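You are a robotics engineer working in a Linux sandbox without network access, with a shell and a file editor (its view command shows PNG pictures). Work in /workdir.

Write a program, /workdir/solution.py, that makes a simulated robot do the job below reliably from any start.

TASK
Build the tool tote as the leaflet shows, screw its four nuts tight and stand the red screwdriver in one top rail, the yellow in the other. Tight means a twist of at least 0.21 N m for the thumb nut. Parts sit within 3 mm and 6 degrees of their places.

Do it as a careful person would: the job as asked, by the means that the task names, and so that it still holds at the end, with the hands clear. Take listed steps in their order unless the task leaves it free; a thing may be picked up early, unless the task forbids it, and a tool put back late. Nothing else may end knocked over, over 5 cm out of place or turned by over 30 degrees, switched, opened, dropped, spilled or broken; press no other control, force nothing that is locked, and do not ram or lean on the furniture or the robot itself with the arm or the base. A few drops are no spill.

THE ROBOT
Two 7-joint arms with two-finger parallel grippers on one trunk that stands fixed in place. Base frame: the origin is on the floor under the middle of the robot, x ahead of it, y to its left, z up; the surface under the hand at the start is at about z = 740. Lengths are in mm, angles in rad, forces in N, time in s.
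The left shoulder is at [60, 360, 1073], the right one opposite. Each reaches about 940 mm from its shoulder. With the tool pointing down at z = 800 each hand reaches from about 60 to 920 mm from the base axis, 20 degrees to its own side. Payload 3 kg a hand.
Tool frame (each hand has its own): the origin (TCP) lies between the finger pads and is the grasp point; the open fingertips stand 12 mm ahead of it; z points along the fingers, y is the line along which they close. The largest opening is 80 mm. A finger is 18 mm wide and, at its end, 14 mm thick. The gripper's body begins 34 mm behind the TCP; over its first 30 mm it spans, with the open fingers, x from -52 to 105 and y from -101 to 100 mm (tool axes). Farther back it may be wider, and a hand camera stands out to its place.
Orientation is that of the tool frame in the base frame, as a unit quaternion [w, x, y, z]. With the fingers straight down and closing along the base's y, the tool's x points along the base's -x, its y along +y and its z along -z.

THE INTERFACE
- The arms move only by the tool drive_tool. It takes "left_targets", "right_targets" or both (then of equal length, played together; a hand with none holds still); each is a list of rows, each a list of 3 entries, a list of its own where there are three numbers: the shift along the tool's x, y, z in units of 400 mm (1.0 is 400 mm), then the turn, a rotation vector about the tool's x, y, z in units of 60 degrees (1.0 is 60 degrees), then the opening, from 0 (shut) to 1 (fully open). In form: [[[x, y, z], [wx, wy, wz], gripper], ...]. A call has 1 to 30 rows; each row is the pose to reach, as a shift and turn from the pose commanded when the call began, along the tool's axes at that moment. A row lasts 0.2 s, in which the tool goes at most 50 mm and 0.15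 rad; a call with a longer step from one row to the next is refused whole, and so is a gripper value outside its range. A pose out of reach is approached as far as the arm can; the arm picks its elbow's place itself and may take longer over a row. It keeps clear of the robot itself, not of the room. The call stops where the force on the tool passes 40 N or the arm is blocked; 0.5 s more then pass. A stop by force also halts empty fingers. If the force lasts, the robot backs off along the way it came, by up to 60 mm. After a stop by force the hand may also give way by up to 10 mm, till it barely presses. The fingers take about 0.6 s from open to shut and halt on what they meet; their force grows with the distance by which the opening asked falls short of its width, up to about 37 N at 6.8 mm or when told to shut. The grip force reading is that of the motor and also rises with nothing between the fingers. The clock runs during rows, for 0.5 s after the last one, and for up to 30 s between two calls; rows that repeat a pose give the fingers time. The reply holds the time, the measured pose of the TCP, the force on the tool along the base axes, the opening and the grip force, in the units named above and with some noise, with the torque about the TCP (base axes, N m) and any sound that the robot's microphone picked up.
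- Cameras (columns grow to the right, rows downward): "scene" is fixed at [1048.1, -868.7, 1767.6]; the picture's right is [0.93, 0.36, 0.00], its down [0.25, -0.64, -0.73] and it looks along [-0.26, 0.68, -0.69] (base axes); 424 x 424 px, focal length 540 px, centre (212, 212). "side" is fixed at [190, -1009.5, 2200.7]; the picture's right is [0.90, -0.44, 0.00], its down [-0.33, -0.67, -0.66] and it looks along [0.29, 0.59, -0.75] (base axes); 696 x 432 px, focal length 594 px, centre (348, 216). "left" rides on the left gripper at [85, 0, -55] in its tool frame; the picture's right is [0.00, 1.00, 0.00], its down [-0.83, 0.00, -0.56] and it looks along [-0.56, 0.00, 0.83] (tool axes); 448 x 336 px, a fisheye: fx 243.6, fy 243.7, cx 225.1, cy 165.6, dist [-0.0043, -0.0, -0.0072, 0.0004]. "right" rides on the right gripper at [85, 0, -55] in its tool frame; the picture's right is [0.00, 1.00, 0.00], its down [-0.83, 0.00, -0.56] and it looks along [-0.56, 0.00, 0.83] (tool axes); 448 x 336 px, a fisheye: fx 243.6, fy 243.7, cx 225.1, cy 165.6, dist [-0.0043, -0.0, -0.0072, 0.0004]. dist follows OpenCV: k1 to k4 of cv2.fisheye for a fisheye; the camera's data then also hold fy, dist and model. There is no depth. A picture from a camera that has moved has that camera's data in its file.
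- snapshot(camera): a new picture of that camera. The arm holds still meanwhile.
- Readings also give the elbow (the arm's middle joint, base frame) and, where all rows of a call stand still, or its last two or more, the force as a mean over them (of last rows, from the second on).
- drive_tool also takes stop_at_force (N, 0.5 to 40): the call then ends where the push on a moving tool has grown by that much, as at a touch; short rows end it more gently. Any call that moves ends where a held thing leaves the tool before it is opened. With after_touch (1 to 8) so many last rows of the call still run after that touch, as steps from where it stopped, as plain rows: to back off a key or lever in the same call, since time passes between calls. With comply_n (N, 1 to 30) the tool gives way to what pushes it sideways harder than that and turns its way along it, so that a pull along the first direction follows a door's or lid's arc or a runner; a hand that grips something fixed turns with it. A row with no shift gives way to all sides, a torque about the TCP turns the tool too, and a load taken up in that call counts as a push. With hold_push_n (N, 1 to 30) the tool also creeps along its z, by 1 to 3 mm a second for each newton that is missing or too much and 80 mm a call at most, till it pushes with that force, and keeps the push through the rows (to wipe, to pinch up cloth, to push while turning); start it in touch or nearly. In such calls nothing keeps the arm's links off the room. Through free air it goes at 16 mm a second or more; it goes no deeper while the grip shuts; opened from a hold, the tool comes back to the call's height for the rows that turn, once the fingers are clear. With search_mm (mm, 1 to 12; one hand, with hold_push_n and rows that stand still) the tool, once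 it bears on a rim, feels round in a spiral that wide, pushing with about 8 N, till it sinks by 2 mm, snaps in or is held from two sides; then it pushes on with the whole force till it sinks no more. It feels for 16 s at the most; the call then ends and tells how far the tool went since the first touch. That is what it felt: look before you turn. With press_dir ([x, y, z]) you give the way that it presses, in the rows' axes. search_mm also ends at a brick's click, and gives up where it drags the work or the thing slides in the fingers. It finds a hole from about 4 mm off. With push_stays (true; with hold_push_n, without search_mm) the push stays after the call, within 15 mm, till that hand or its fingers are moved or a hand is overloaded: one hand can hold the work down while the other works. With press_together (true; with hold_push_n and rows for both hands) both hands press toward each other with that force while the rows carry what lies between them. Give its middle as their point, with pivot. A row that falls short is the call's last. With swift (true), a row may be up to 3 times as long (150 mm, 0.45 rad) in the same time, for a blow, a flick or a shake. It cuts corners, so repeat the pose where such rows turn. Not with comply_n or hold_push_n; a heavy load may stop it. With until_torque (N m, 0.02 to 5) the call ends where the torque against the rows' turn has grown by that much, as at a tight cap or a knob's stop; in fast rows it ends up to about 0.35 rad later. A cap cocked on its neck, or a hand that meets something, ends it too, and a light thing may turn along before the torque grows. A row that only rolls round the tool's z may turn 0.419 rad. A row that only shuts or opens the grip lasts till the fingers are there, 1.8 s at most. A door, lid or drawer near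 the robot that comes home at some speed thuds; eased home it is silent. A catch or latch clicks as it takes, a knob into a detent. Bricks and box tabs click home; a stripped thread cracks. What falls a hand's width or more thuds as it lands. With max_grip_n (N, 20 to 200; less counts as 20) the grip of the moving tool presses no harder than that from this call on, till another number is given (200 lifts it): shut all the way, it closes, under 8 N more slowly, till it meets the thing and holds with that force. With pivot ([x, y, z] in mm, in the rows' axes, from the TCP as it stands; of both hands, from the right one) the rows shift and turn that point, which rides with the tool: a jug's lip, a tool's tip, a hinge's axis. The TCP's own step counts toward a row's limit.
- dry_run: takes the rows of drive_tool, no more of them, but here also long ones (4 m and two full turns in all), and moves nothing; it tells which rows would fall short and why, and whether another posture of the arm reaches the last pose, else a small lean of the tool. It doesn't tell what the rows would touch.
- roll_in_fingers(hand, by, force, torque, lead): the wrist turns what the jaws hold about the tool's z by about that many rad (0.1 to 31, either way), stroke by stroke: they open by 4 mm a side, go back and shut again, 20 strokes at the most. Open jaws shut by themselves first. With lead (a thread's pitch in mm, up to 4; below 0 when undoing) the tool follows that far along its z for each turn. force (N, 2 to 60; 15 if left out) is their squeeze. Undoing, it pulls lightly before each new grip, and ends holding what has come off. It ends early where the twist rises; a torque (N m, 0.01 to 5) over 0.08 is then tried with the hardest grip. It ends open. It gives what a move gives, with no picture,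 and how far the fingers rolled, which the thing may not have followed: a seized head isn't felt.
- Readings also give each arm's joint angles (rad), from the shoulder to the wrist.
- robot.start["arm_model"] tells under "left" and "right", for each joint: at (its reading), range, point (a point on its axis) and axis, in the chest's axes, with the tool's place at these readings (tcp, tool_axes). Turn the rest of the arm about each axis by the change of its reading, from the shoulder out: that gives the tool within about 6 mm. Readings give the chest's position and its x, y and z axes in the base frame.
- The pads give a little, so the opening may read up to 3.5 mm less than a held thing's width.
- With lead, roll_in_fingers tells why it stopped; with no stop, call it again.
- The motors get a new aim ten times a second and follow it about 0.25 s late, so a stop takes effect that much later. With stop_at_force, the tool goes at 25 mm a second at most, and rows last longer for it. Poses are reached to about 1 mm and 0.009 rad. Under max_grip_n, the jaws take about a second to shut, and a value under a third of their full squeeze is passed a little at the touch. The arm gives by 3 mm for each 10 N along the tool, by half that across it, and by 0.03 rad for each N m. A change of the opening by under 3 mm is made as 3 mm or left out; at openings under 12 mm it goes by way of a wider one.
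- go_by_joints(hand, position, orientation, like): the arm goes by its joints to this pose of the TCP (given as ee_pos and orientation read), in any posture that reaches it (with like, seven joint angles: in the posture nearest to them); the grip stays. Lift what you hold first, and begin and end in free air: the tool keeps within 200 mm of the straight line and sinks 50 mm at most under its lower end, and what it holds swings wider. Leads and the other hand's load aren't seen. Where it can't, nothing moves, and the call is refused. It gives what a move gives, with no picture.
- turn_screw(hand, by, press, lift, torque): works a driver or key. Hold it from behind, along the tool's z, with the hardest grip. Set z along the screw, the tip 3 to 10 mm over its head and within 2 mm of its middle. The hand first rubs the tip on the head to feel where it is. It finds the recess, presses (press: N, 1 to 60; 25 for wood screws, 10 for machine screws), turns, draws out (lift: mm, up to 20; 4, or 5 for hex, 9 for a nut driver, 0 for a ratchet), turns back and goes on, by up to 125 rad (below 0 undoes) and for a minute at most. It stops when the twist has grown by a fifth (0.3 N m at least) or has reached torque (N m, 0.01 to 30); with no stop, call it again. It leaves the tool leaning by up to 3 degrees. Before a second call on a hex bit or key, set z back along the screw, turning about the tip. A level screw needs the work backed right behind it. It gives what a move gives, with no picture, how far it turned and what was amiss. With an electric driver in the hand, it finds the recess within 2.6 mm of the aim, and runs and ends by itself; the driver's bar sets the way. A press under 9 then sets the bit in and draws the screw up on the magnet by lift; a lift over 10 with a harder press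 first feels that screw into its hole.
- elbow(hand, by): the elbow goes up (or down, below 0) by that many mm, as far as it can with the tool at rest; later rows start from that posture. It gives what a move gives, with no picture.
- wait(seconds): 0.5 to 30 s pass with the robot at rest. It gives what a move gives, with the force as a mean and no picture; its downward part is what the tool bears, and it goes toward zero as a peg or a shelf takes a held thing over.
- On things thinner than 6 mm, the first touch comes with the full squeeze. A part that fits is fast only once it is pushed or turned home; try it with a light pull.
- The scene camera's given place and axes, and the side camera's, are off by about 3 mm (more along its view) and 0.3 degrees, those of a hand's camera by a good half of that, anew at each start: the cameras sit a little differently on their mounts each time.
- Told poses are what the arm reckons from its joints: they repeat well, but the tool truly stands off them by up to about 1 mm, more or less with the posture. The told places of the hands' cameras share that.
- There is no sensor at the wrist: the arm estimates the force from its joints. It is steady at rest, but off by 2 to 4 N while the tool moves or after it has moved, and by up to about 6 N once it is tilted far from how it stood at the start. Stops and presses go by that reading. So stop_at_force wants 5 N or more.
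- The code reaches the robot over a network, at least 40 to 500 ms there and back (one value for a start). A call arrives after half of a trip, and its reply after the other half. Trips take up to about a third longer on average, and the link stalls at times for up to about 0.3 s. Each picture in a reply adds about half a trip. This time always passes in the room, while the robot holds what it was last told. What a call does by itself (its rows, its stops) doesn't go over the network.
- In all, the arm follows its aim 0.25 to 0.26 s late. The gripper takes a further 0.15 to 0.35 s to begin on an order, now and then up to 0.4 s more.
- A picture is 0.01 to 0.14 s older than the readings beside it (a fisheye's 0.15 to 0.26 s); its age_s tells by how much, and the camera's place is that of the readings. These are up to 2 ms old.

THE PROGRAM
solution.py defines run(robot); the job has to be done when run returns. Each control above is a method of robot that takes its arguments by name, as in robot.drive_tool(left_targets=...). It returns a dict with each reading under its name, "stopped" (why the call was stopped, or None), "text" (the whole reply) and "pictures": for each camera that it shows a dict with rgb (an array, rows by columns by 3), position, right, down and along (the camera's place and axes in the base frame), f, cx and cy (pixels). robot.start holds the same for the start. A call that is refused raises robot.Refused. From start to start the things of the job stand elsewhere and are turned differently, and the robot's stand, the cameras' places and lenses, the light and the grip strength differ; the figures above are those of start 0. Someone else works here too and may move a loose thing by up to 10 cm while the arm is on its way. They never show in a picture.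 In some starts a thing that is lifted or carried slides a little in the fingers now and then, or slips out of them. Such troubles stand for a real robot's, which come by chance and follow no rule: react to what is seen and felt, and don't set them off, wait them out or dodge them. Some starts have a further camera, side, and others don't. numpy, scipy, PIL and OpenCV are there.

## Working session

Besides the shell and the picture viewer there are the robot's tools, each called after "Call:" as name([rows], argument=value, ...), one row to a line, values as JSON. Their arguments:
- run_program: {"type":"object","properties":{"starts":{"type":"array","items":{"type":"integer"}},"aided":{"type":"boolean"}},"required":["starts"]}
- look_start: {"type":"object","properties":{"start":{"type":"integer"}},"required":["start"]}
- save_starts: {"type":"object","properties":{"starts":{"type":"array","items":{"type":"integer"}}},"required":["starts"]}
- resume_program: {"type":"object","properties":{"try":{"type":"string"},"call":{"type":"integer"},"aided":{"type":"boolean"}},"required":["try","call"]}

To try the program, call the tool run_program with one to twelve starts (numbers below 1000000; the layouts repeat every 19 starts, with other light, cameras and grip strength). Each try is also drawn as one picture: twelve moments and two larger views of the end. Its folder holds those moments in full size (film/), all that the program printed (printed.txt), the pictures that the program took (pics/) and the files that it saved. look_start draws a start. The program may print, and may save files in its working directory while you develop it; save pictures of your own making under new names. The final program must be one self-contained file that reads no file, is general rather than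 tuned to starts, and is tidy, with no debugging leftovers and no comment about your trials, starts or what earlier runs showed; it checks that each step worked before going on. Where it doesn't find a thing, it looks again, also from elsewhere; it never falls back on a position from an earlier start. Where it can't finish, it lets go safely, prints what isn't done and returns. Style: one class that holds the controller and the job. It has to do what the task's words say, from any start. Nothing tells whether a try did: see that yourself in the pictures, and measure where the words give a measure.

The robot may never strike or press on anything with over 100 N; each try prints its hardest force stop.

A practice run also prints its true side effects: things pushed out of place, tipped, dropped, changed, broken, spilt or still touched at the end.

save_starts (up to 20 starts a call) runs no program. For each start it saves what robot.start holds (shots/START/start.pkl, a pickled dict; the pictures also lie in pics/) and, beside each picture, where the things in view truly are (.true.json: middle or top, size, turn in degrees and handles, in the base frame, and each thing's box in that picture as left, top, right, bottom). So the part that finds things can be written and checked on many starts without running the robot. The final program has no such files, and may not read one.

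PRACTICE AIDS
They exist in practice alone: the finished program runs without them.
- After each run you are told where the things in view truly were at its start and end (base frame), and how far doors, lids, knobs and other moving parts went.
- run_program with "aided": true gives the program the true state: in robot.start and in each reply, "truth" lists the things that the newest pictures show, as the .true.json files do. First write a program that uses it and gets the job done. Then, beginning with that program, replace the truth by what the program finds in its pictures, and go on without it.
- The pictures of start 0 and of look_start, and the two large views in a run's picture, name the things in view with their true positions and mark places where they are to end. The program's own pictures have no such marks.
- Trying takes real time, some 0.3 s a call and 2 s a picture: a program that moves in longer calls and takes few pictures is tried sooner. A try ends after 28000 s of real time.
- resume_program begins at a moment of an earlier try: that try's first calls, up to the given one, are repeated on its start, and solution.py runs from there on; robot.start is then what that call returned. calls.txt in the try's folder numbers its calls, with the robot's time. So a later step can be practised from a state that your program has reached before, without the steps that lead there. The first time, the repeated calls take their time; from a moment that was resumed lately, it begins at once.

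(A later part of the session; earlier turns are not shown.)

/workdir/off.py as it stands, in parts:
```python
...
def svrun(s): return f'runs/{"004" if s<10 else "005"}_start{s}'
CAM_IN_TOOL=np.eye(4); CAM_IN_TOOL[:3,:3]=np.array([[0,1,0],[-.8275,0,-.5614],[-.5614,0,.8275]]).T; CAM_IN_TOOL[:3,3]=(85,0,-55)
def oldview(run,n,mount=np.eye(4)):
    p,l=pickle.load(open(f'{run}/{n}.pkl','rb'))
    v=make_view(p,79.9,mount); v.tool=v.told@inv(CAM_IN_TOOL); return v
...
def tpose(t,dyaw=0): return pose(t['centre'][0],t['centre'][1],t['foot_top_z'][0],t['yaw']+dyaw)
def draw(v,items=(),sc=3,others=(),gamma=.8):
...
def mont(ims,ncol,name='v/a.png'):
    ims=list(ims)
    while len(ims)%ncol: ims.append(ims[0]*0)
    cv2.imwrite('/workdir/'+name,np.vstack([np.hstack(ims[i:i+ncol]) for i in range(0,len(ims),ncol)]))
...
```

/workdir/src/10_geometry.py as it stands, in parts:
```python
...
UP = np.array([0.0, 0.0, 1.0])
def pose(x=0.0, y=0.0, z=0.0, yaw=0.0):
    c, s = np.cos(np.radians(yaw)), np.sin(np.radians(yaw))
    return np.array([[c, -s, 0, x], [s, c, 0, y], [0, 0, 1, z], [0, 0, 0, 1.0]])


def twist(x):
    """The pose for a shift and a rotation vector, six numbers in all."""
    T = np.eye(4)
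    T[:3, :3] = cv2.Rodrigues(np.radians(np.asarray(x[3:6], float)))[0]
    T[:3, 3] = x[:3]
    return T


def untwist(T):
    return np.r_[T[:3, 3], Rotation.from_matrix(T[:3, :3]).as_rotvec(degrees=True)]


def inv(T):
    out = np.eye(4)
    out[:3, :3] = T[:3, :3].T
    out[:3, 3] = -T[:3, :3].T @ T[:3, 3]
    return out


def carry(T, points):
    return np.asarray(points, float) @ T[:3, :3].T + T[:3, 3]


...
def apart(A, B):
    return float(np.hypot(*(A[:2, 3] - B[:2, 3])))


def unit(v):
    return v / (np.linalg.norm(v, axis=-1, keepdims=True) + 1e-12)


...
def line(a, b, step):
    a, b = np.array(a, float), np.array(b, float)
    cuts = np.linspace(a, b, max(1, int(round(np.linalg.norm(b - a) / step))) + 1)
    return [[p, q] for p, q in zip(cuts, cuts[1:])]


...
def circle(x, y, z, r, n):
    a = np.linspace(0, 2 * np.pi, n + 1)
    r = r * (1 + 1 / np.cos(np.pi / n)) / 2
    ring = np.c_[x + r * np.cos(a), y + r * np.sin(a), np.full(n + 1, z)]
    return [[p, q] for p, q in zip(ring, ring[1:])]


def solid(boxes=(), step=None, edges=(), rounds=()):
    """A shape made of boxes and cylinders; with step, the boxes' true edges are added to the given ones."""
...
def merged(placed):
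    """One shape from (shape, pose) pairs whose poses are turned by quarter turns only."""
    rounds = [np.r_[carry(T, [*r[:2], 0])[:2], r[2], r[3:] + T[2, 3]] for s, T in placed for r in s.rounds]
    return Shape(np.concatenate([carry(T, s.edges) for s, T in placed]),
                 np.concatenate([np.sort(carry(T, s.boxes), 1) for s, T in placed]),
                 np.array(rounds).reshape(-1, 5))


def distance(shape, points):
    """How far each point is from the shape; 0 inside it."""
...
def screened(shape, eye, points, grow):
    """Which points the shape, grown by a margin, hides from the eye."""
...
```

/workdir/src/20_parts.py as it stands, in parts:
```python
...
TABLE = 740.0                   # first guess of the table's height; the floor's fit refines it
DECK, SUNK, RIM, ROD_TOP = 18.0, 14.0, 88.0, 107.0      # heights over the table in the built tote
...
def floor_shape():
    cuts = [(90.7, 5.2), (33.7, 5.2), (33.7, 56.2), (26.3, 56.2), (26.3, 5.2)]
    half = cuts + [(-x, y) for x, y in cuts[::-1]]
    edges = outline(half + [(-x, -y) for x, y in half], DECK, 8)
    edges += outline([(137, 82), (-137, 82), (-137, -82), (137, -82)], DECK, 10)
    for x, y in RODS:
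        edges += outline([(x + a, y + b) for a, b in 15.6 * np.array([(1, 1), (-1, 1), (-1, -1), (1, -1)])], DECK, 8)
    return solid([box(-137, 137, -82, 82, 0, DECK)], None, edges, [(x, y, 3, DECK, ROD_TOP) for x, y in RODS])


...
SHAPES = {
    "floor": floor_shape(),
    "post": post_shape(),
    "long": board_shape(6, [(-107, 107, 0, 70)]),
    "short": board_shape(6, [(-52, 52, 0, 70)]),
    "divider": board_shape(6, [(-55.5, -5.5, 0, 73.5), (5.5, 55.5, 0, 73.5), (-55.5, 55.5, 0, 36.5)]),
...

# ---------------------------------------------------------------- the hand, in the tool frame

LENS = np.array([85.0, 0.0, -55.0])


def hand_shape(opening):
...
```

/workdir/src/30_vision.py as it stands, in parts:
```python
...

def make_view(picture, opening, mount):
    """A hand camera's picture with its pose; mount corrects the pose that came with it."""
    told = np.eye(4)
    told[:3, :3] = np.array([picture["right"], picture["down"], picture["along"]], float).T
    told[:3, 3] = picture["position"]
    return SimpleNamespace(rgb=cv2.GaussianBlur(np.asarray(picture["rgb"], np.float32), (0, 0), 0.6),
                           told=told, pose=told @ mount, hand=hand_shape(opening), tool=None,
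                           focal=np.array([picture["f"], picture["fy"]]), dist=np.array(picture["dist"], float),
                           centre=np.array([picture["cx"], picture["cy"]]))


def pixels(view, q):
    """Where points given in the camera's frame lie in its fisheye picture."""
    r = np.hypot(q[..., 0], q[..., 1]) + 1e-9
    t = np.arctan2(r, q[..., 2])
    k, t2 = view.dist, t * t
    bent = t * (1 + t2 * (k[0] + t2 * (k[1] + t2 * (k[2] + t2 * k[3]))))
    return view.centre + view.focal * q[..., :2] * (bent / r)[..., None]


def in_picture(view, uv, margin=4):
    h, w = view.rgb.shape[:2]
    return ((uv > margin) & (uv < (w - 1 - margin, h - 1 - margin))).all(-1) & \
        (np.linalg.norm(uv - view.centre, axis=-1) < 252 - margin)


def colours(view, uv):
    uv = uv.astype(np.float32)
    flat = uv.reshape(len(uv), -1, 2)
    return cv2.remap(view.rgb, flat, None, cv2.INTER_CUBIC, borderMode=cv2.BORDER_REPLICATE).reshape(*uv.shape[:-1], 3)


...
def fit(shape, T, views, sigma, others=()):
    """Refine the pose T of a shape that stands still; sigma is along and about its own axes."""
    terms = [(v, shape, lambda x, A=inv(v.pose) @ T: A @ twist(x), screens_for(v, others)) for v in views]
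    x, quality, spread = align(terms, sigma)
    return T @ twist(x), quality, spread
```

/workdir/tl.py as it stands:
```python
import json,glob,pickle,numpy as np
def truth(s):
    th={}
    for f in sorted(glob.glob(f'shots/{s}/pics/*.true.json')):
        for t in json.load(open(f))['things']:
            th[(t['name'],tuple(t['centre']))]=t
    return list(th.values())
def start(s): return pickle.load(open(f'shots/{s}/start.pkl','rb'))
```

View /workdir/v/a.png

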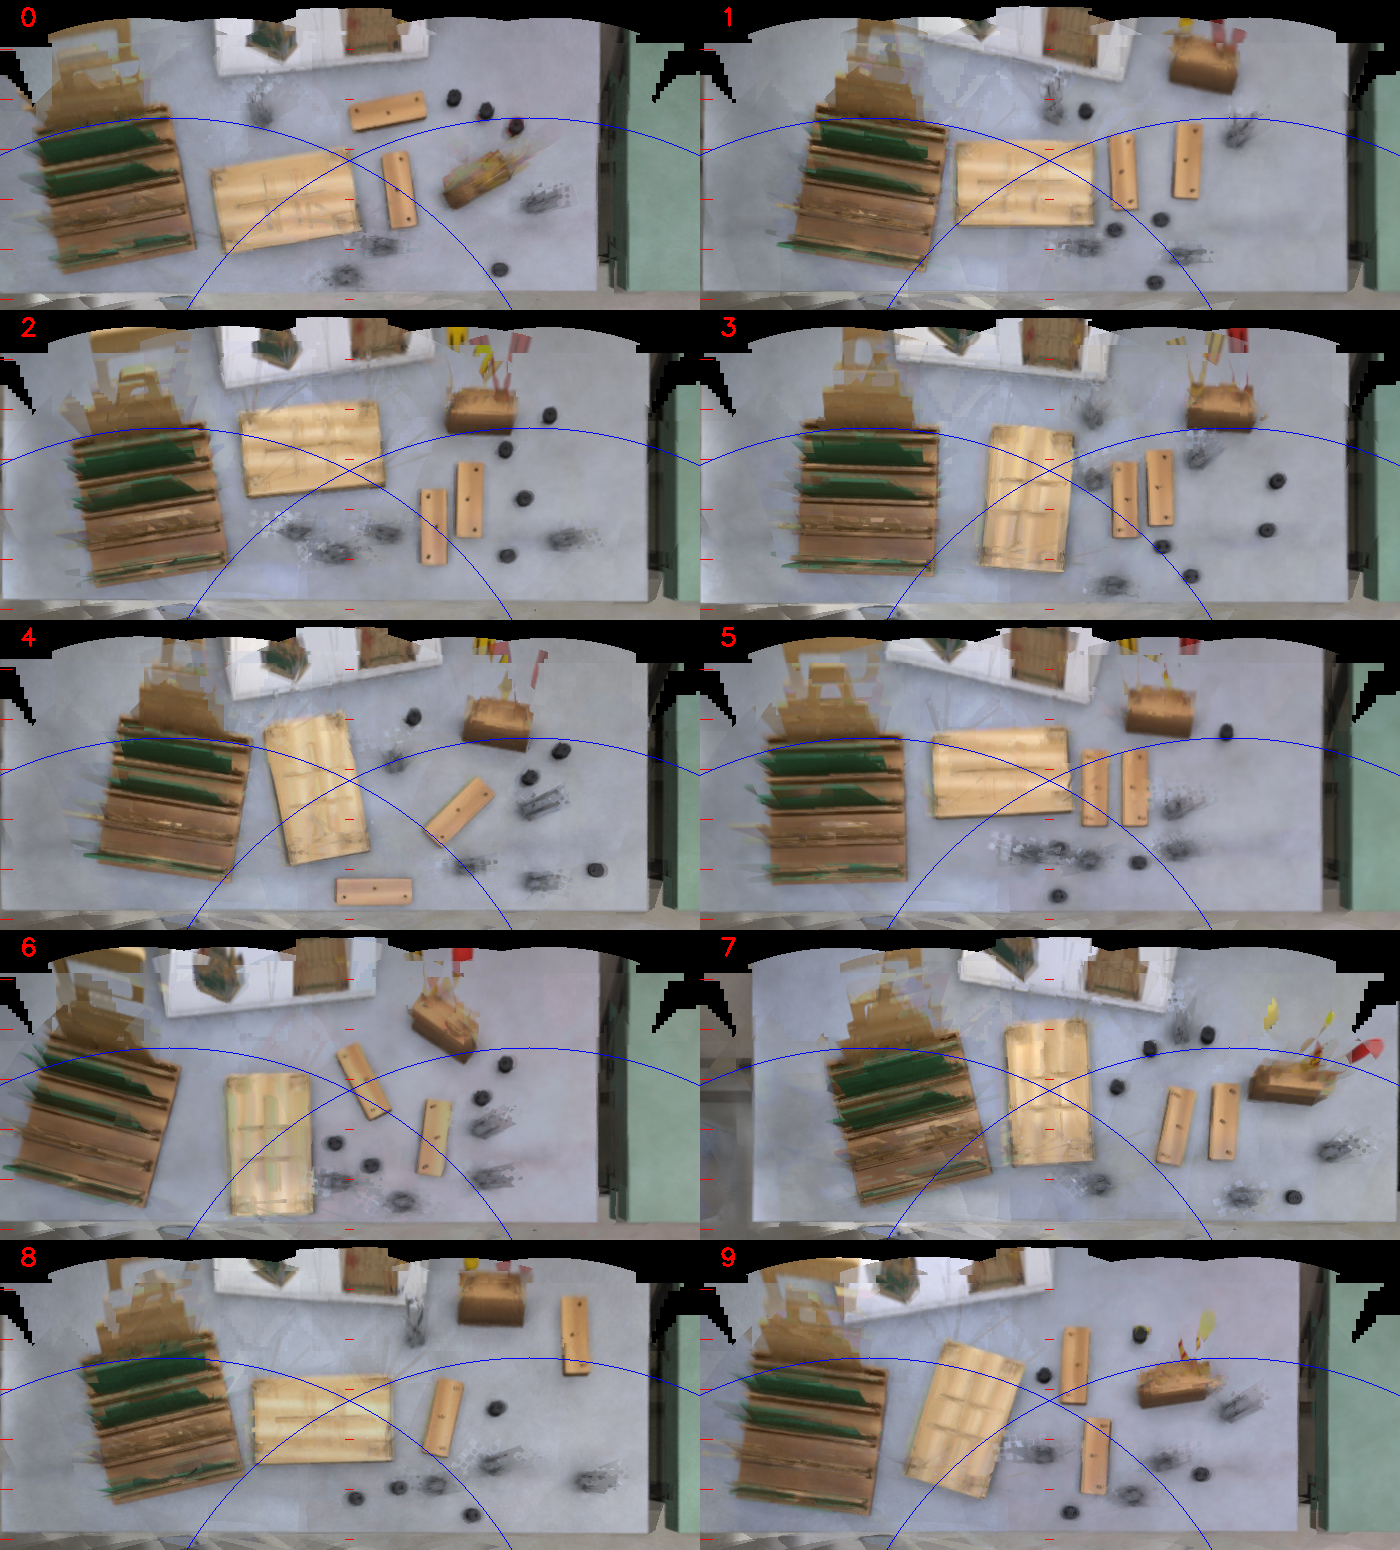

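View /workdir/v/b.png

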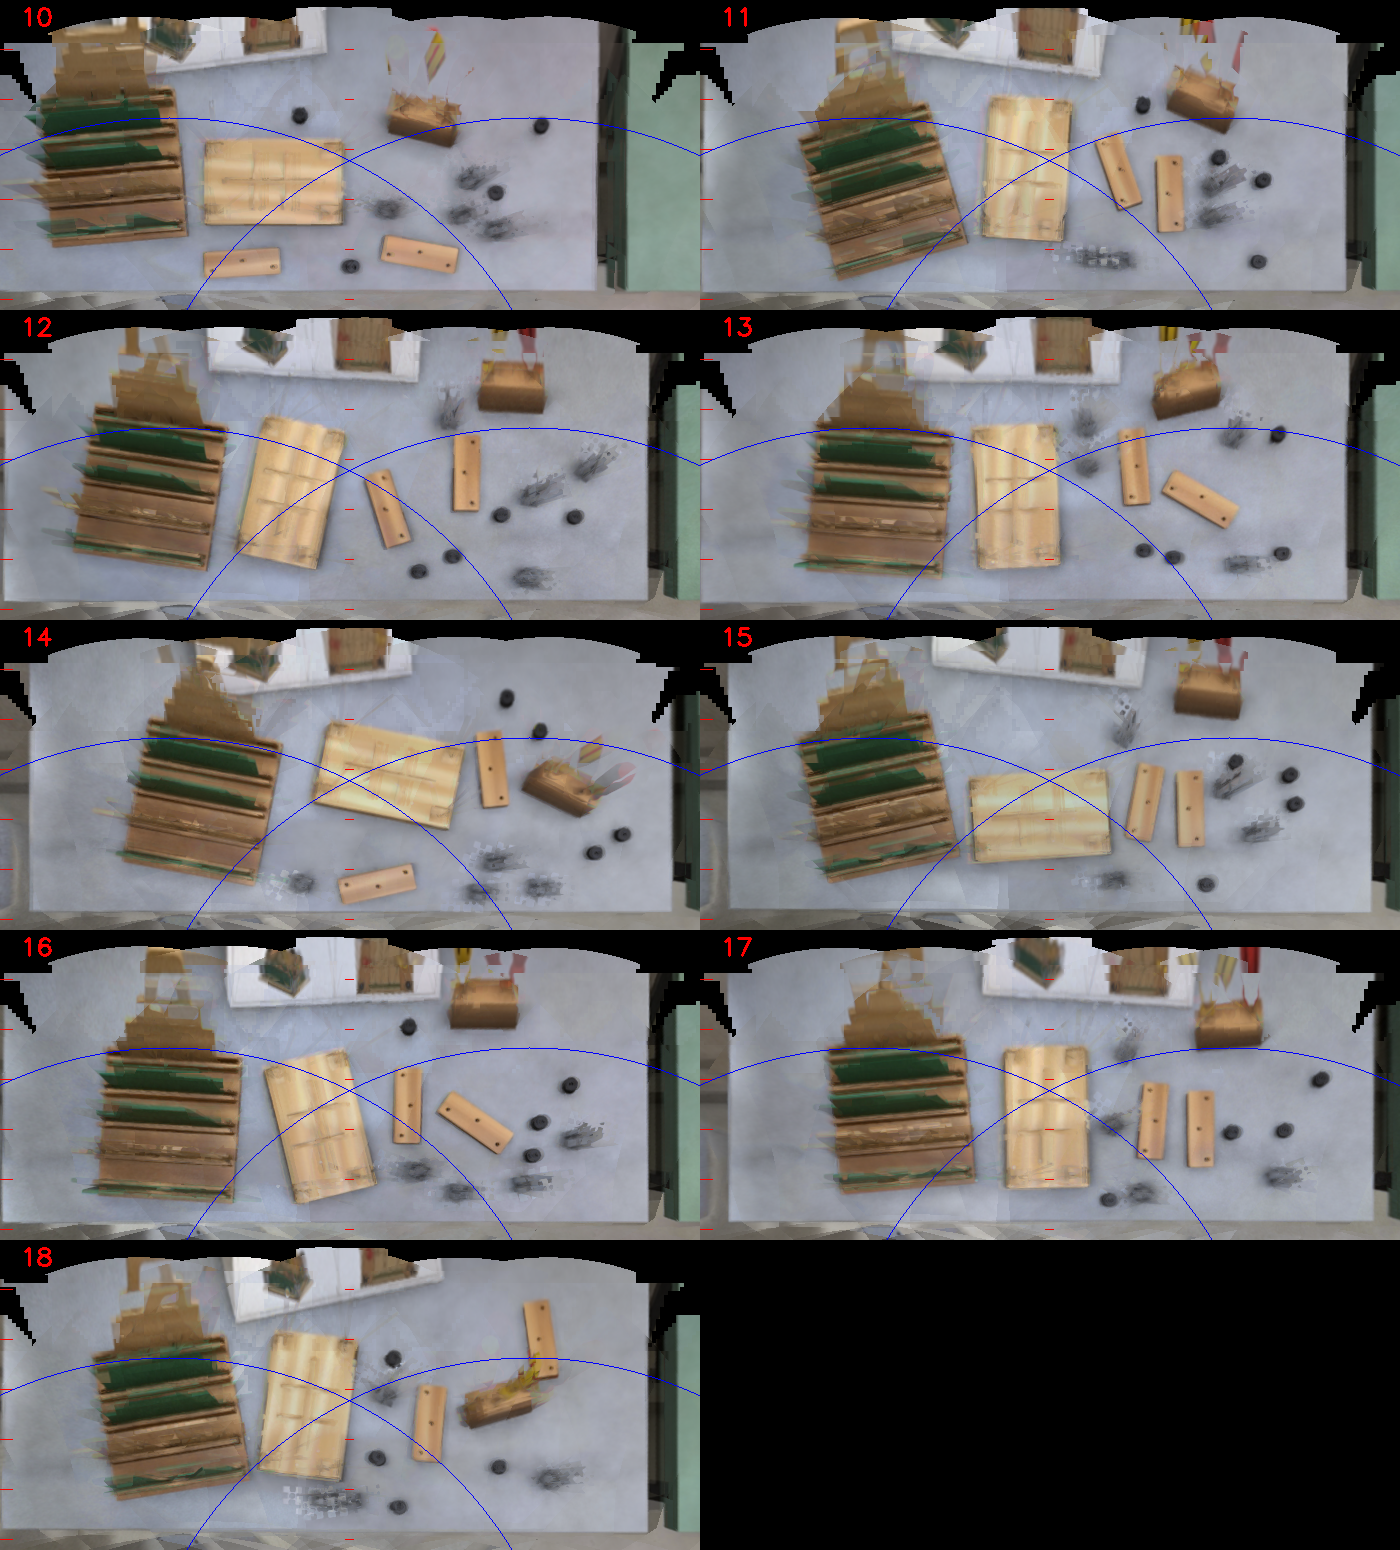

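```bash
cd /workdir && python - <<'E'
import re
p='src/20_parts.py'; s=open(p).read()
s=s.replace("cuts = [(90.7, 5.2), (33.7, 5.2), (33.7, 56.2), (26.3, 56.2), (26.3, 5.2)]","cuts = [(90.9, 5.3), (33.9, 5.3), (33.9, 56.3), (26.1, 56.3), (26.1, 5.3)]")
s=s.replace("15.6 * np.array","15.9 * np.array").replace("[(x, y, 3, DECK, ROD_TOP) for","[(x, y, 2.8, DECK, ROD_TOP) for")
s=s.replace('''# ---------------------------------------------------------------- the hand''','''# Where the boards stand in their rack, from the foot of the nearer long board.
RACK = [("short", pose(70, -126)), ("short", pose(-70, -126)), ("divider", pose(72, -63)), ("divider", pose(-72, -63)),
        ("long", pose(0, 0)), ("long", pose(0, 63)), ("handle", pose(0, 126))]
SHAPES["rack"] = merged([(SHAPES[kind], T) for kind, T in RACK if kind in ("short", "long")])

# ---------------------------------------------------------------- the hand''')
open(p,'w').write(s)
E
cat > src/35_find.py <<'E'
# ---------------------------------------------------------------- finding parts in plan views

CELL = 2.0


def tint(rgb, colour):
    """Where a picture, in which the table is (1, 1, 1), has the colour."""
    r, g, b = np.moveaxis(rgb, -1, 0)
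    if colour == "green":
        return g > 1.25 * r
    if colour == "red":
        return r > 2.2 * g
    if colour == "yellow":
        return (g > 2.8 * b) & (g > 0.72 * r)
    if colour == "wood":
        return (r > 1.3 * b) & (r > g) & (r < 2.2 * g)
    grey = np.maximum(np.abs(r - g), np.abs(b - g)) < 0.1 + 0.1 * g
    return grey & (g < 0.55 if colour == "black" else g > 0.4)


def seen_on(view, points):
    """The colours, with the table as white, that the view shows at a grid of points, and where it sees them."""
    uv = pixels(view, carry(inv(view.pose), points))
    few = points[::4, ::4]
    hidden = screened(view.hand, LENS, carry(inv(view.tool), few.reshape(-1, 3)), 4).reshape(few.shape[:2])
    hidden = np.kron(hidden, np.ones((4, 4), bool))[:uv.shape[0], :uv.shape[1]]
    return colours(view, uv) / view.white, in_picture(view, uv) & ~hidden


def table_colour(view):
    points = np.stack(np.meshgrid(np.arange(540, 920, 8.0), np.arange(-480, 560, 8.0), TABLE), -1)[:, :, 0]
    view.white = 1.0
    rgb, ok = seen_on(view, points)
    rgb = rgb[ok] if ok.sum() > 50 else view.rgb.reshape(-1, 3)
    colourful = np.ptp(rgb, axis=1) / (rgb.sum(1) + 1) - rgb.sum(1) / 8000
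    return np.median(rgb[colourful <= np.percentile(colourful, 30)], 0) + 1


def plan_view(views, xs, ys, z, colour):
    """Over a level plane: the edges that the views agree on, as doubled directions, and the colour's share."""
    points = np.stack(np.meshgrid(xs, ys, z, indexing="ij"), -1)[:, :, 0]
    total = np.zeros((len(xs), len(ys), 3), np.float32)
    weights = np.full((len(xs), len(ys), 1), 1e-3, np.float32)
    for view in views:
        eye = view.pose[:3, 3]
        near = np.ix_(np.abs(xs - eye[0]) < 560, np.abs(ys - eye[1]) < 400)
        if min(points[near].shape[:2]) < 4 or eye[2] < z + 20:
            continue
        rgb, ok = seen_on(view, points[near])
        tone = np.sqrt(rgb.clip(0)).astype(np.float32)
        dx, dy = cv2.Sobel(tone, -1, 0, 1), cv2.Sobel(tone, -1, 1, 0)
        power = (dx ** 2 + dy ** 2).sum(2) + 0.4 ** 2
        field = np.dstack([(dx ** 2 - dy ** 2).sum(2) / power, 2 * (dx * dy).sum(2) / power, tint(rgb, colour)])
        weight = cv2.erode(ok.astype(np.float32), None) * (250 / np.linalg.norm(points[near] - eye, axis=2)) ** 3
        total[near] += field * weight[..., None]
        weights[near] += weight[..., None]
    return cv2.GaussianBlur(total / weights, (0, 0), 0.7)


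def stencil(shape, top, yaw, half):
    """What plan_view shows around a shape whose top face lies in the plane."""
    out = np.zeros((2 * half + 1, 2 * half + 1, 3), np.float32)
    edges = carry(pose(yaw=yaw), shape.edges[(np.abs(shape.edges[:, :, 2] - top) < 0.1).all(1)])[:, :, :2]
    run = edges[:, 1] - edges[:, 0]
    angle, length = 2 * np.arctan2(run[:, 0], -run[:, 1]), np.linalg.norm(run, axis=1)
    for share in np.linspace(0.0625, 0.9375, 8):
        i, j = np.rint((edges[:, 0] + share * run) / CELL + half).astype(int).T
        np.add.at(out[:, :, :2], (i, j), np.c_[np.cos(angle), np.sin(angle)] * length[:, None] / length.sum() / 8)
    cells = CELL * np.arange(-half, half + 1)
    grid = np.stack(np.meshgrid(cells, cells, top - 0.1, indexing="ij"), -1).reshape(-1, 3)
    gap = distance(shape, carry(pose(yaw=-yaw), grid)).reshape(out.shape[:2])
    inside, around = gap == 0, (gap > 3) & (gap < 9)
    out[:, :, 2] = 0.5 * (inside / inside.sum() - around / around.sum())
    return out


def candidates(views, shape, top, colour, base, yaws, area, count):
    """The likeliest (score, pose) pairs of a shape that stands at the height base within the area."""
    reach = np.linalg.norm(shape.edges[:, :, :2], axis=2).max()
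    half = int(reach / CELL) + 6
    xs, ys = (np.arange(lo - half * CELL, hi + half * CELL, CELL) for lo, hi in area)
    field = plan_view(views, xs, ys, base + top, colour)
    best, turn = -9.0, 0.0
    for yaw in yaws:
        score = cv2.matchTemplate(field, stencil(shape, top, yaw, half), cv2.TM_CCORR)
        best, turn = np.maximum(best, score), np.where(score > best, yaw, turn)
    found = []
    for _ in range(count):
        i, j = np.unravel_index(best.argmax(), best.shape)
        found.append((float(best[i, j]), pose(xs[i + half], ys[j + half], base, turn[i, j])))
        cv2.circle(best, (int(j), int(i)), int(min(1.5 * reach, 40) / CELL), -9.0, -1)
    return found


E
python - <<'E'
p='/workdir/src/30_vision.py'; s=open(p).read()
old=s[s.index('def make_view'):s.index('def pixels')]
new='''def make_view(picture, opening, mount):
    """A hand camera's picture with its pose; mount corrects the pose that came with it."""
    told = np.eye(4)
    told[:3, :3] = np.array([picture["right"], picture["down"], picture["along"]], float).T
    told[:3, 3] = picture["position"]
    view = SimpleNamespace(rgb=cv2.GaussianBlur(np.asarray(picture["rgb"], np.float32), (0, 0), 0.6),
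                           told=told, pose=told @ mount, tool=told @ inv(CAMERA), hand=hand_shape(opening),
                           focal=np.array([picture["f"], picture["fy"]]), dist=np.array(picture["dist"], float),
                           centre=np.array([picture["cx"], picture["cy"]]))
    view.white = table_colour(view)
    return view


'''
s=s.replace(old,new); open(p,'w').write(s)
p='/workdir/src/20_parts.py'; s=open(p).read()
s=s.replace("LENS = np.array([85.0, 0.0, -55.0])","LENS = np.array([85.0, 0.0, -55.0])\nCAMERA = pose(*LENS) @ twist([0, 0, 0, 0, -34.16, 0]) @ pose(yaw=90)")
open(p,'w').write(s)
E
cat > t.py <<'E'
from off import *
print(untwist(inv(CAM_IN_TOOL)@CAMERA))
area=((530,990),(-680,620))
for s in map(int,sys.argv[1:]):
    t0=time.time(); V=[oldview(svrun(s),f'sv{k}') for k in range(12)]; tr=truth(s); out=f'{s}: '
    for kind,name,top,col,base,yaws,n in (('floor','floor',18,'wood',740,np.arange(0,180,3),1),('rail','rail',10,'wood',740,np.arange(0,180,4),2),('post','post',74,'grey',740,np.arange(0,90,10),4),('nut',None,12,'black',740,[0],4),('rack','long',70,'green',746,np.arange(-130,-49,2.5),1)):
        C=candidates(V,SHAPES[kind],top,col,base,yaws,area,n+1); out+=f' | {kind} '
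        for sc,T in C:
            d=min([apart(T,tpose(t)) for t in tr if name and name in t['name']],default=-1)
            out+=f'{sc:.2f}'+(f'({d:.0f}) ' if name else ' ')
    print(out,round(time.time()-t0))
E
python t.py 0 1 2 3 4 5 6 7 8 9 > /tmp/a.txt & python t.py 10 11 12 13 14 15 16 17 18 > /tmp/b.txt; wait; cat /tmp/a.txt /tmp/b.txt
```

```text
[ 0.    0.    0.   -0.01 -0.   -0.  ]
0:  | floor 0.85(4) 0.48(42)  | rail 0.87(5) 0.84(3) 0.52(39)  | post 0.34(2) 0.29(2) 0.29(2) 0.28(332) 0.26(296)  | nut 0.96 0.87 0.85 0.71 0.35  | rack 0.86(5) 0.67(38)  5
1:  | floor 0.87(3) 0.47(326)  | rail 0.94(5) 0.88(5) 0.58(165)  | post 0.42(1) 0.38(2) 0.27(264) 0.25(4) 0.24(208)  | nut 0.95 0.94 0.86 0.76 0.47  | rack 0.92(3) 0.69(43)  5
2:  | floor 0.70(4) 0.45(353)  | rail 0.88(2) 0.85(2) 0.54(154)  | post 0.30(2) 0.29(364) 0.28(2) 0.26(3) 0.25(314)  | nut 0.95 0.94 0.93 0.89 0.53  | rack 0.86(1) 0.68(41)  5
3:  | floor 0.79(4) 0.49(324)  | rail 0.99(4) 0.94(4) 0.57(573)  | post 0.46(3) 0.36(3) 0.36(2) 0.28(347) 0.27(569)  | nut 1.00 0.95 0.93 0.88 0.44  | rack 0.93(4) 0.71(42)  5
4:  | floor 0.75(4) 0.48(305)  | rail 0.95(1) 0.92(3) 0.58(429)  | post 0.29(1) 0.28(340) 0.27(282) 0.26(2) 0.23(379)  | nut 0.88 0.77 0.76 0.75 0.49  | rack 0.84(1) 0.67(41)  5
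5:  | floor 0.80(4) 0.47(352)  | rail 0.93(2) 0.92(4) 0.64(404)  | post 0.42(2) 0.40(1) 0.33(2) 0.33(2) 0.26(495)  | nut 0.90 0.87 0.87 0.56 0.44  | rack 0.86(4) 0.69(41)  5
6:  | floor 0.79(2) 0.44(355)  | rail 0.98(4) 0.91(4) 0.54(44)  | post 0.40(3) 0.37(3) 0.36(3) 0.32(4) 0.28(388)  | nut 0.96 0.88 0.85 0.81 0.56  | rack 0.94(2) 0.75(43)  5
7:  | floor 0.77(3) 0.48(286)  | rail 1.03(1) 0.95(2) 0.58(40)  | post 0.41(1) 0.34(1) 0.32(291) 0.27(1) 0.24(275)  | nut 0.90 0.87 0.80 0.78 0.43  | rack 0.89(4) 0.72(38)  5
8:  | floor 0.74(4) 0.49(309)  | rail 0.98(2) 0.91(2) 0.59(165)  | post 0.34(4) 0.33(4) 0.27(2) 0.27(140) 0.26(171)  | nut 0.87 0.84 0.84 0.79 0.47  | rack 0.90(4) 0.67(40)  5
9:  | floor 0.81(2) 0.43(320)  | rail 1.04(1) 0.91(3) 0.58(493)  | post 0.42(1) 0.42(2) 0.39(1) 0.39(0) 0.30(285)  | nut 0.93 0.87 0.83 0.72 0.35  | rack 0.92(5) 0.71(48)  5
[ 0.    0.    0.   -0.01 -0.   -0.  ]
10:  | floor 0.88(0) 0.48(312)  | rail 1.01(1) 0.97(1) 0.55(39)  | post 0.32(1) 0.32(1) 0.31(604) 0.30(392) 0.30(367)  | nut 0.94 0.90 0.88 0.82 0.40  | rack 0.81(1) 0.63(41)  5
11:  | floor 0.78(2) 0.49(290)  | rail 0.97(2) 0.91(2) 0.54(41)  | post 0.41(1) 0.38(3) 0.35(1) 0.35(1) 0.28(357)  | nut 0.98 0.93 0.87 0.83 0.48  | rack 0.93(4) 0.70(41)  5
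12:  | floor 0.83(3) 0.47(292)  | rail 0.95(3) 0.87(2) 0.63(167)  | post 0.41(2) 0.41(2) 0.30(2) 0.29(222) 0.26(118)  | nut 0.98 0.95 0.92 0.91 0.44  | rack 0.85(5) 0.67(44)  5
13:  | floor 0.78(0) 0.50(286)  | rail 0.95(1) 0.88(1) 0.56(168)  | post 0.34(0) 0.32(2) 0.29(263) 0.25(205) 0.23(322)  | nut 0.94 0.94 0.91 0.90 0.45  | rack 0.94(2) 0.74(39)  5
14:  | floor 0.74(6) 0.46(400)  | rail 0.88(4) 0.86(6) 0.55(392)  | post 0.40(2) 0.35(4) 0.35(4) 0.31(3) 0.27(454)  | nut 0.97 0.96 0.90 0.78 0.38  | rack 0.83(9) 0.67(49)  5
15:  | floor 0.73(1) 0.49(308)  | rail 0.89(3) 0.89(4) 0.61(415)  | post 0.34(2) 0.34(3) 0.32(2) 0.26(321) 0.24(749)  | nut 0.92 0.92 0.90 0.72 0.48  | rack 0.86(0) 0.65(41)  5
16:  | floor 0.78(3) 0.47(309)  | rail 1.01(4) 0.92(3) 0.58(207)  | post 0.43(2) 0.41(2) 0.38(2) 0.37(3) 0.28(317)  | nut 0.99 0.97 0.93 0.86 0.53  | rack 0.87(4) 0.70(40)  5
17:  | floor 0.77(2) 0.47(287)  | rail 0.95(2) 0.90(3) 0.56(42)  | post 0.44(1) 0.41(1) 0.37(1) 0.24(228) 0.24(382)  | nut 0.97 0.95 0.93 0.86 0.49  | rack 0.91(3) 0.71(41)  5
18:  | floor 0.64(2) 0.45(278)  | rail 0.84(4) 0.81(3) 0.55(242)  | post 0.35(2) 0.30(4) 0.28(389) 0.26(338) 0.25(410)  | nut 0.92 0.75 0.74 0.67 0.38  | rack 0.79(4) 0.63(36)  5
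```

```bash
cd /workdir && cat > t.py <<'E'
from off import *
import off
area=((530,990),(-680,620))
def nearest(V,T,n=4):
    ok=[v for v in V if in_picture(v,pixels(v,carry(inv(v.pose),T[:3,3]+(0,0,30))),20)]
    return sorted(ok,key=lambda v:np.linalg.norm(v.pose[:3,3]-T[:3,3]))[:n]
for s in map(int,sys.argv[1:]):
    t0=time.time(); V=[oldview(svrun(s),f'sv{k}') for k in range(12)]; tr=truth(s); out=f'{s}: '
    off.tint=lambda rgb,c: 0*rgb[...,0]
    C=candidates(V,SHAPES['post'],74,'grey',740,np.arange(0,90,10),area,8)
    for sc,T in C:
        d=min([apart(T,tpose(t)) for t in tr if 'post' in t['name']],default=-1)
        q=[fit(SHAPES['post'],T,[v],[2,2,1,0,0,4])[1] for v in nearest(V,T,3)]
        out+=f'{sc:.2f}/{np.mean(q):.2f}{"*" if d<8 else " "} '
    print(out,round(time.time()-t0))
E
python t.py 0 1 2 3 4 5 6 7 8 9 > /tmp/a.txt & python t.py 10 11 12 13 14 15 16 17 18 > /tmp/b.txt; wait; cat /tmp/a.txt /tmp/b.txt
```

```text
0: 0.29/0.77* 0.29/0.73* 0.29/0.76* 0.15/0.61* 0.09/0.33  0.09/0.24  0.08/0.28  0.08/0.21   2
1: 0.36/0.71* 0.36/0.62* 0.22/0.65* 0.15/0.69* 0.09/0.09  0.08/0.29  0.08/0.25  0.08/0.11   2
2: 0.28/0.72* 0.27/0.73* 0.22/0.83* 0.20/0.75* 0.10/0.09  0.09/0.12  0.08/0.08  0.07/0.23   2
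3: 0.36/0.74* 0.29/0.84* 0.25/0.79* 0.16/0.51* 0.09/0.11  0.09/0.10  0.09/0.23  0.08/0.20   3
4: 0.30/0.82* 0.23/0.82* 0.22/0.70* 0.14/0.82* 0.09/0.14  0.08/0.34  0.07/0.14  0.07/0.35   2
5: 0.38/0.72* 0.36/0.62* 0.30/0.69* 0.29/0.80* 0.12/0.34  0.10/0.29  0.09/0.11  0.09/0.09   1
6: 0.35/0.76* 0.34/0.77* 0.31/0.76* 0.31/0.82* 0.11/0.33  0.08/0.24  0.08/0.23  0.08/0.39   2
7: 0.40/0.79* 0.34/0.83* 0.26/0.83* 0.22/0.57* 0.13/0.25  0.10/0.21  0.10/0.07  0.08/0.10   2
8: 0.34/0.86* 0.30/0.77* 0.26/0.92* 0.14/0.46* 0.10/0.18  0.10/0.17  0.08/0.38  0.08/0.26   2
9: 0.39/0.89* 0.38/0.77* 0.38/0.80* 0.37/0.67* 0.10/0.24  0.09/0.32  0.09/0.13  0.09/0.16   1
10: 0.31/0.87* 0.30/0.72* 0.27/0.75* 0.26/0.81* 0.12/0.21  0.09/0.46  0.09/0.27  0.09/0.16   2
11: 0.38/0.88* 0.33/0.87* 0.32/0.73* 0.30/0.72* 0.09/0.12  0.09/0.09  0.09/0.39  0.08/0.43   2
12: 0.41/0.77* 0.39/0.71* 0.28/0.72* 0.22/0.74* 0.09/0.16  0.09/0.34  0.09/0.11  0.09/0.19   1
13: 0.31/0.79* 0.25/0.74* 0.20/0.75* 0.18/0.79* 0.09/0.19  0.09/0.15  0.08/0.18  0.08/0.33   2
14: 0.40/0.77* 0.34/0.77* 0.34/0.79* 0.29/0.78* 0.10/0.16  0.10/0.32  0.08/0.40  0.08/0.12   2
15: 0.34/0.79* 0.31/0.86* 0.27/0.73* 0.17/0.47* 0.09/0.34  0.09/0.18  0.09/0.10  0.08/0.10   2
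16: 0.41/0.77* 0.41/0.81* 0.38/0.83* 0.37/0.83* 0.10/0.23  0.09/0.11  0.09/0.22  0.08/0.28   2
17: 0.44/0.74* 0.35/0.81* 0.28/0.70* 0.16/0.70* 0.12/0.20  0.10/0.22  0.10/0.35  0.08/0.27   2
18: 0.34/0.72* 0.21/0.72* 0.19/0.68* 0.10/0.72* 0.09/0.12  0.08/0.23  0.08/0.11  0.08/0.27   2
```

```bash
cd /workdir && cat > t.py <<'E'
from off import *
r='runs/006_start0'
def crop(v,x0,y0,w,h,sc): return draw(v,sc=sc)[y0*sc:(y0+h)*sc,x0*sc:(x0+w)*sc]
mont([draw(oldview(r,n),sc=1.5) for n in ('sd0','sd1','nut0','nut1')],2)
E
python t.py
```

```text
(no output)
```

View /workdir/v/a.png

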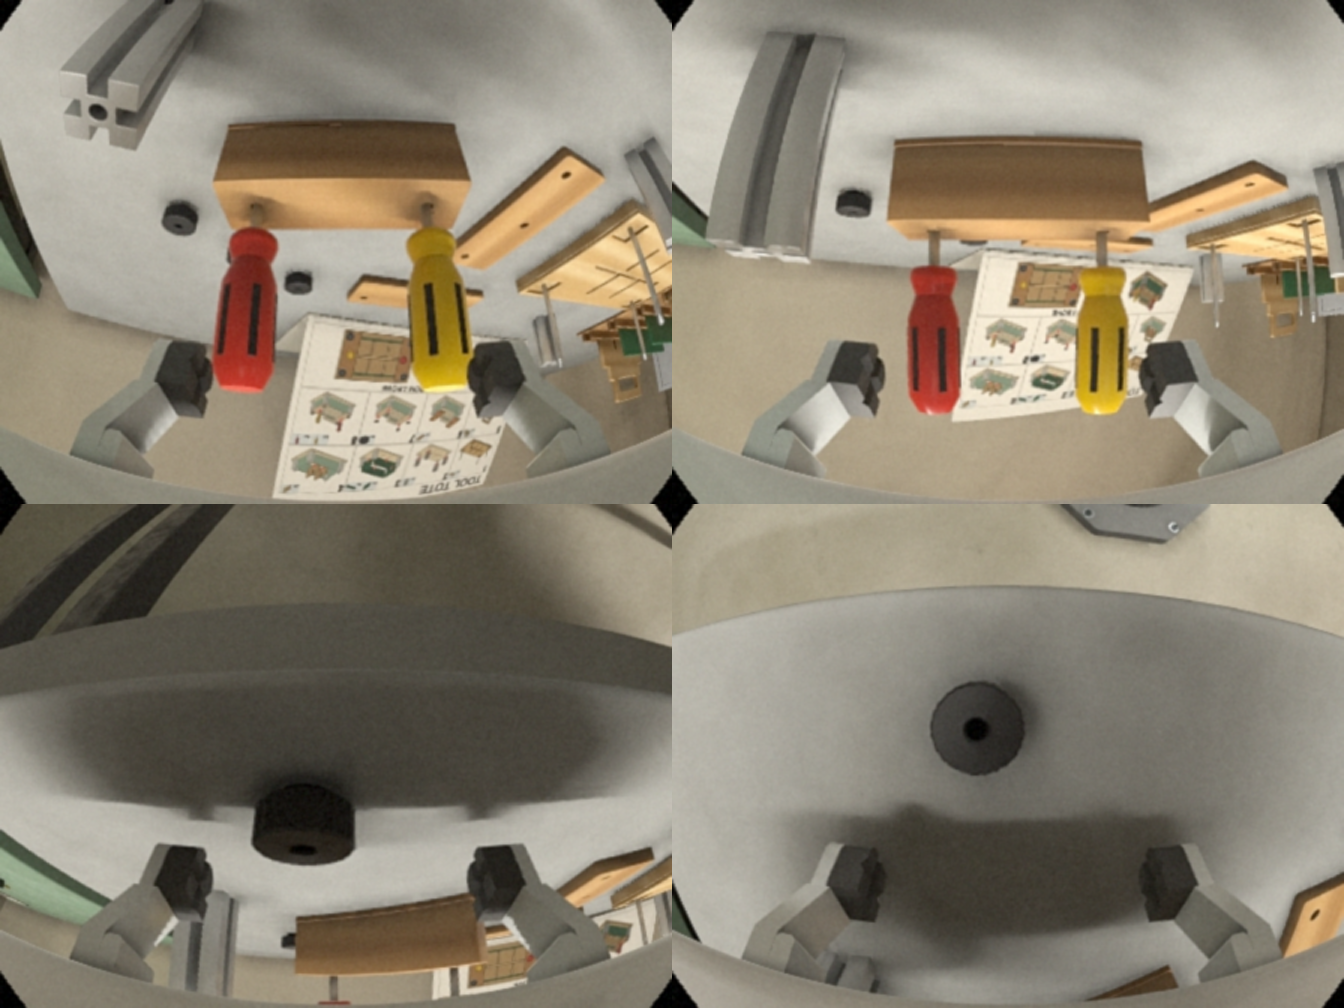

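```bash
cd /workdir && cat > t.py <<'E'
from off import *
r='runs/006_start0'
def rect(v,O,ex,ey,xr,yr,sc):
    xs=np.arange(xr[0],xr[1],1/sc); ys=np.arange(yr[1],yr[0],-1/sc)
    P=np.array(O)+xs[None,:,None]*np.array(ex)+ys[:,None,None]*np.array(ey)
    im=(255*(colours(v,pixels(v,carry(inv(v.pose),P))).clip(0,255)/255)**.7).astype(np.uint8)[:,:,::-1].copy()
    for x in range(-500,500,10):
        i=int((x-xr[0])*sc); cv2.line(im,(i,0),(i,8 if x%50 else 20),(255,0,0),1)
        j=int((yr[1]-x)*sc); cv2.line(im,(0,j),(8 if x%50 else 20,j),(255,0,0),1)
        if x%50==0: cv2.putText(im,str(x),(i-10,32),0,.4,(255,0,0)); cv2.putText(im,str(x),(22,j+4),0,.4,(255,0,0))
    return im
ims=[]
for n in ('sd0','sd1'):
  v=oldview(r,n)
  for p in ((753,-293),(710,-217)):
    d=unit(np.r_[p,0]-v.pose[:3,3]*(1,1,0)); ims.append(rect(v,(*p,745),np.cross(d,UP),UP,(-25,25),(-8,142),6))
mont(ims,4)
v=oldview('runs/003_start0','rack3'); T=pose(723,466,740,-79)
a=rect(v,T[:3,3]+(0,0,6),T[:3,0],T[:3,1],(-160,160),(-160,160),2.2); b=rect(v,T[:3,3]+(0,0,20),T[:3,0],T[:3,1],(-160,160),(-160,160),2.2)
mont([a,b],2,'v/b.png')
v0,v1=oldview(r,'nut0'),oldview(r,'nut1')
terms=None
best=[]
for Rr in np.arange(12,16.1,.5):
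  for H in np.arange(10,16.1,1):
    S=solid(edges=circle(0,0,H,Rr,20)+circle(0,0,0,Rr,20),rounds=[(0,0,Rr,0,H)])
    T0=candidates([v1],S,H,'black',740,[0],((530,600),(-330,-260)),1)[0][1]
    T,q,s=fit(S,T0,[v0,v1],[2,2,1.5,0,0,0]); best.append((round(q,2),Rr,H,T[:3,3].round(1)))
print(*sorted(best,key=lambda b:-b[0])[:6],sep='\n')
E
python t.py
```

```text
(0.65, np.float64(14.0), np.float64(12.0), array([ 559.7, -300.2,  743.4]))
(0.63, np.float64(13.5), np.float64(11.0), array([ 559.2, -299.8,  744.7]))
(0.63, np.float64(14.0), np.float64(10.0), array([ 559.7, -300.2,  745.4]))
(0.63, np.float64(14.0), np.float64(11.0), array([ 559.7, -300.2,  744.4]))
(0.61, np.float64(13.0), np.float64(16.0), array([ 559.6, -299.5,  740. ]))
(0.61, np.float64(14.0), np.float64(14.0), array([ 559.7, -300.2,  741.4]))
```

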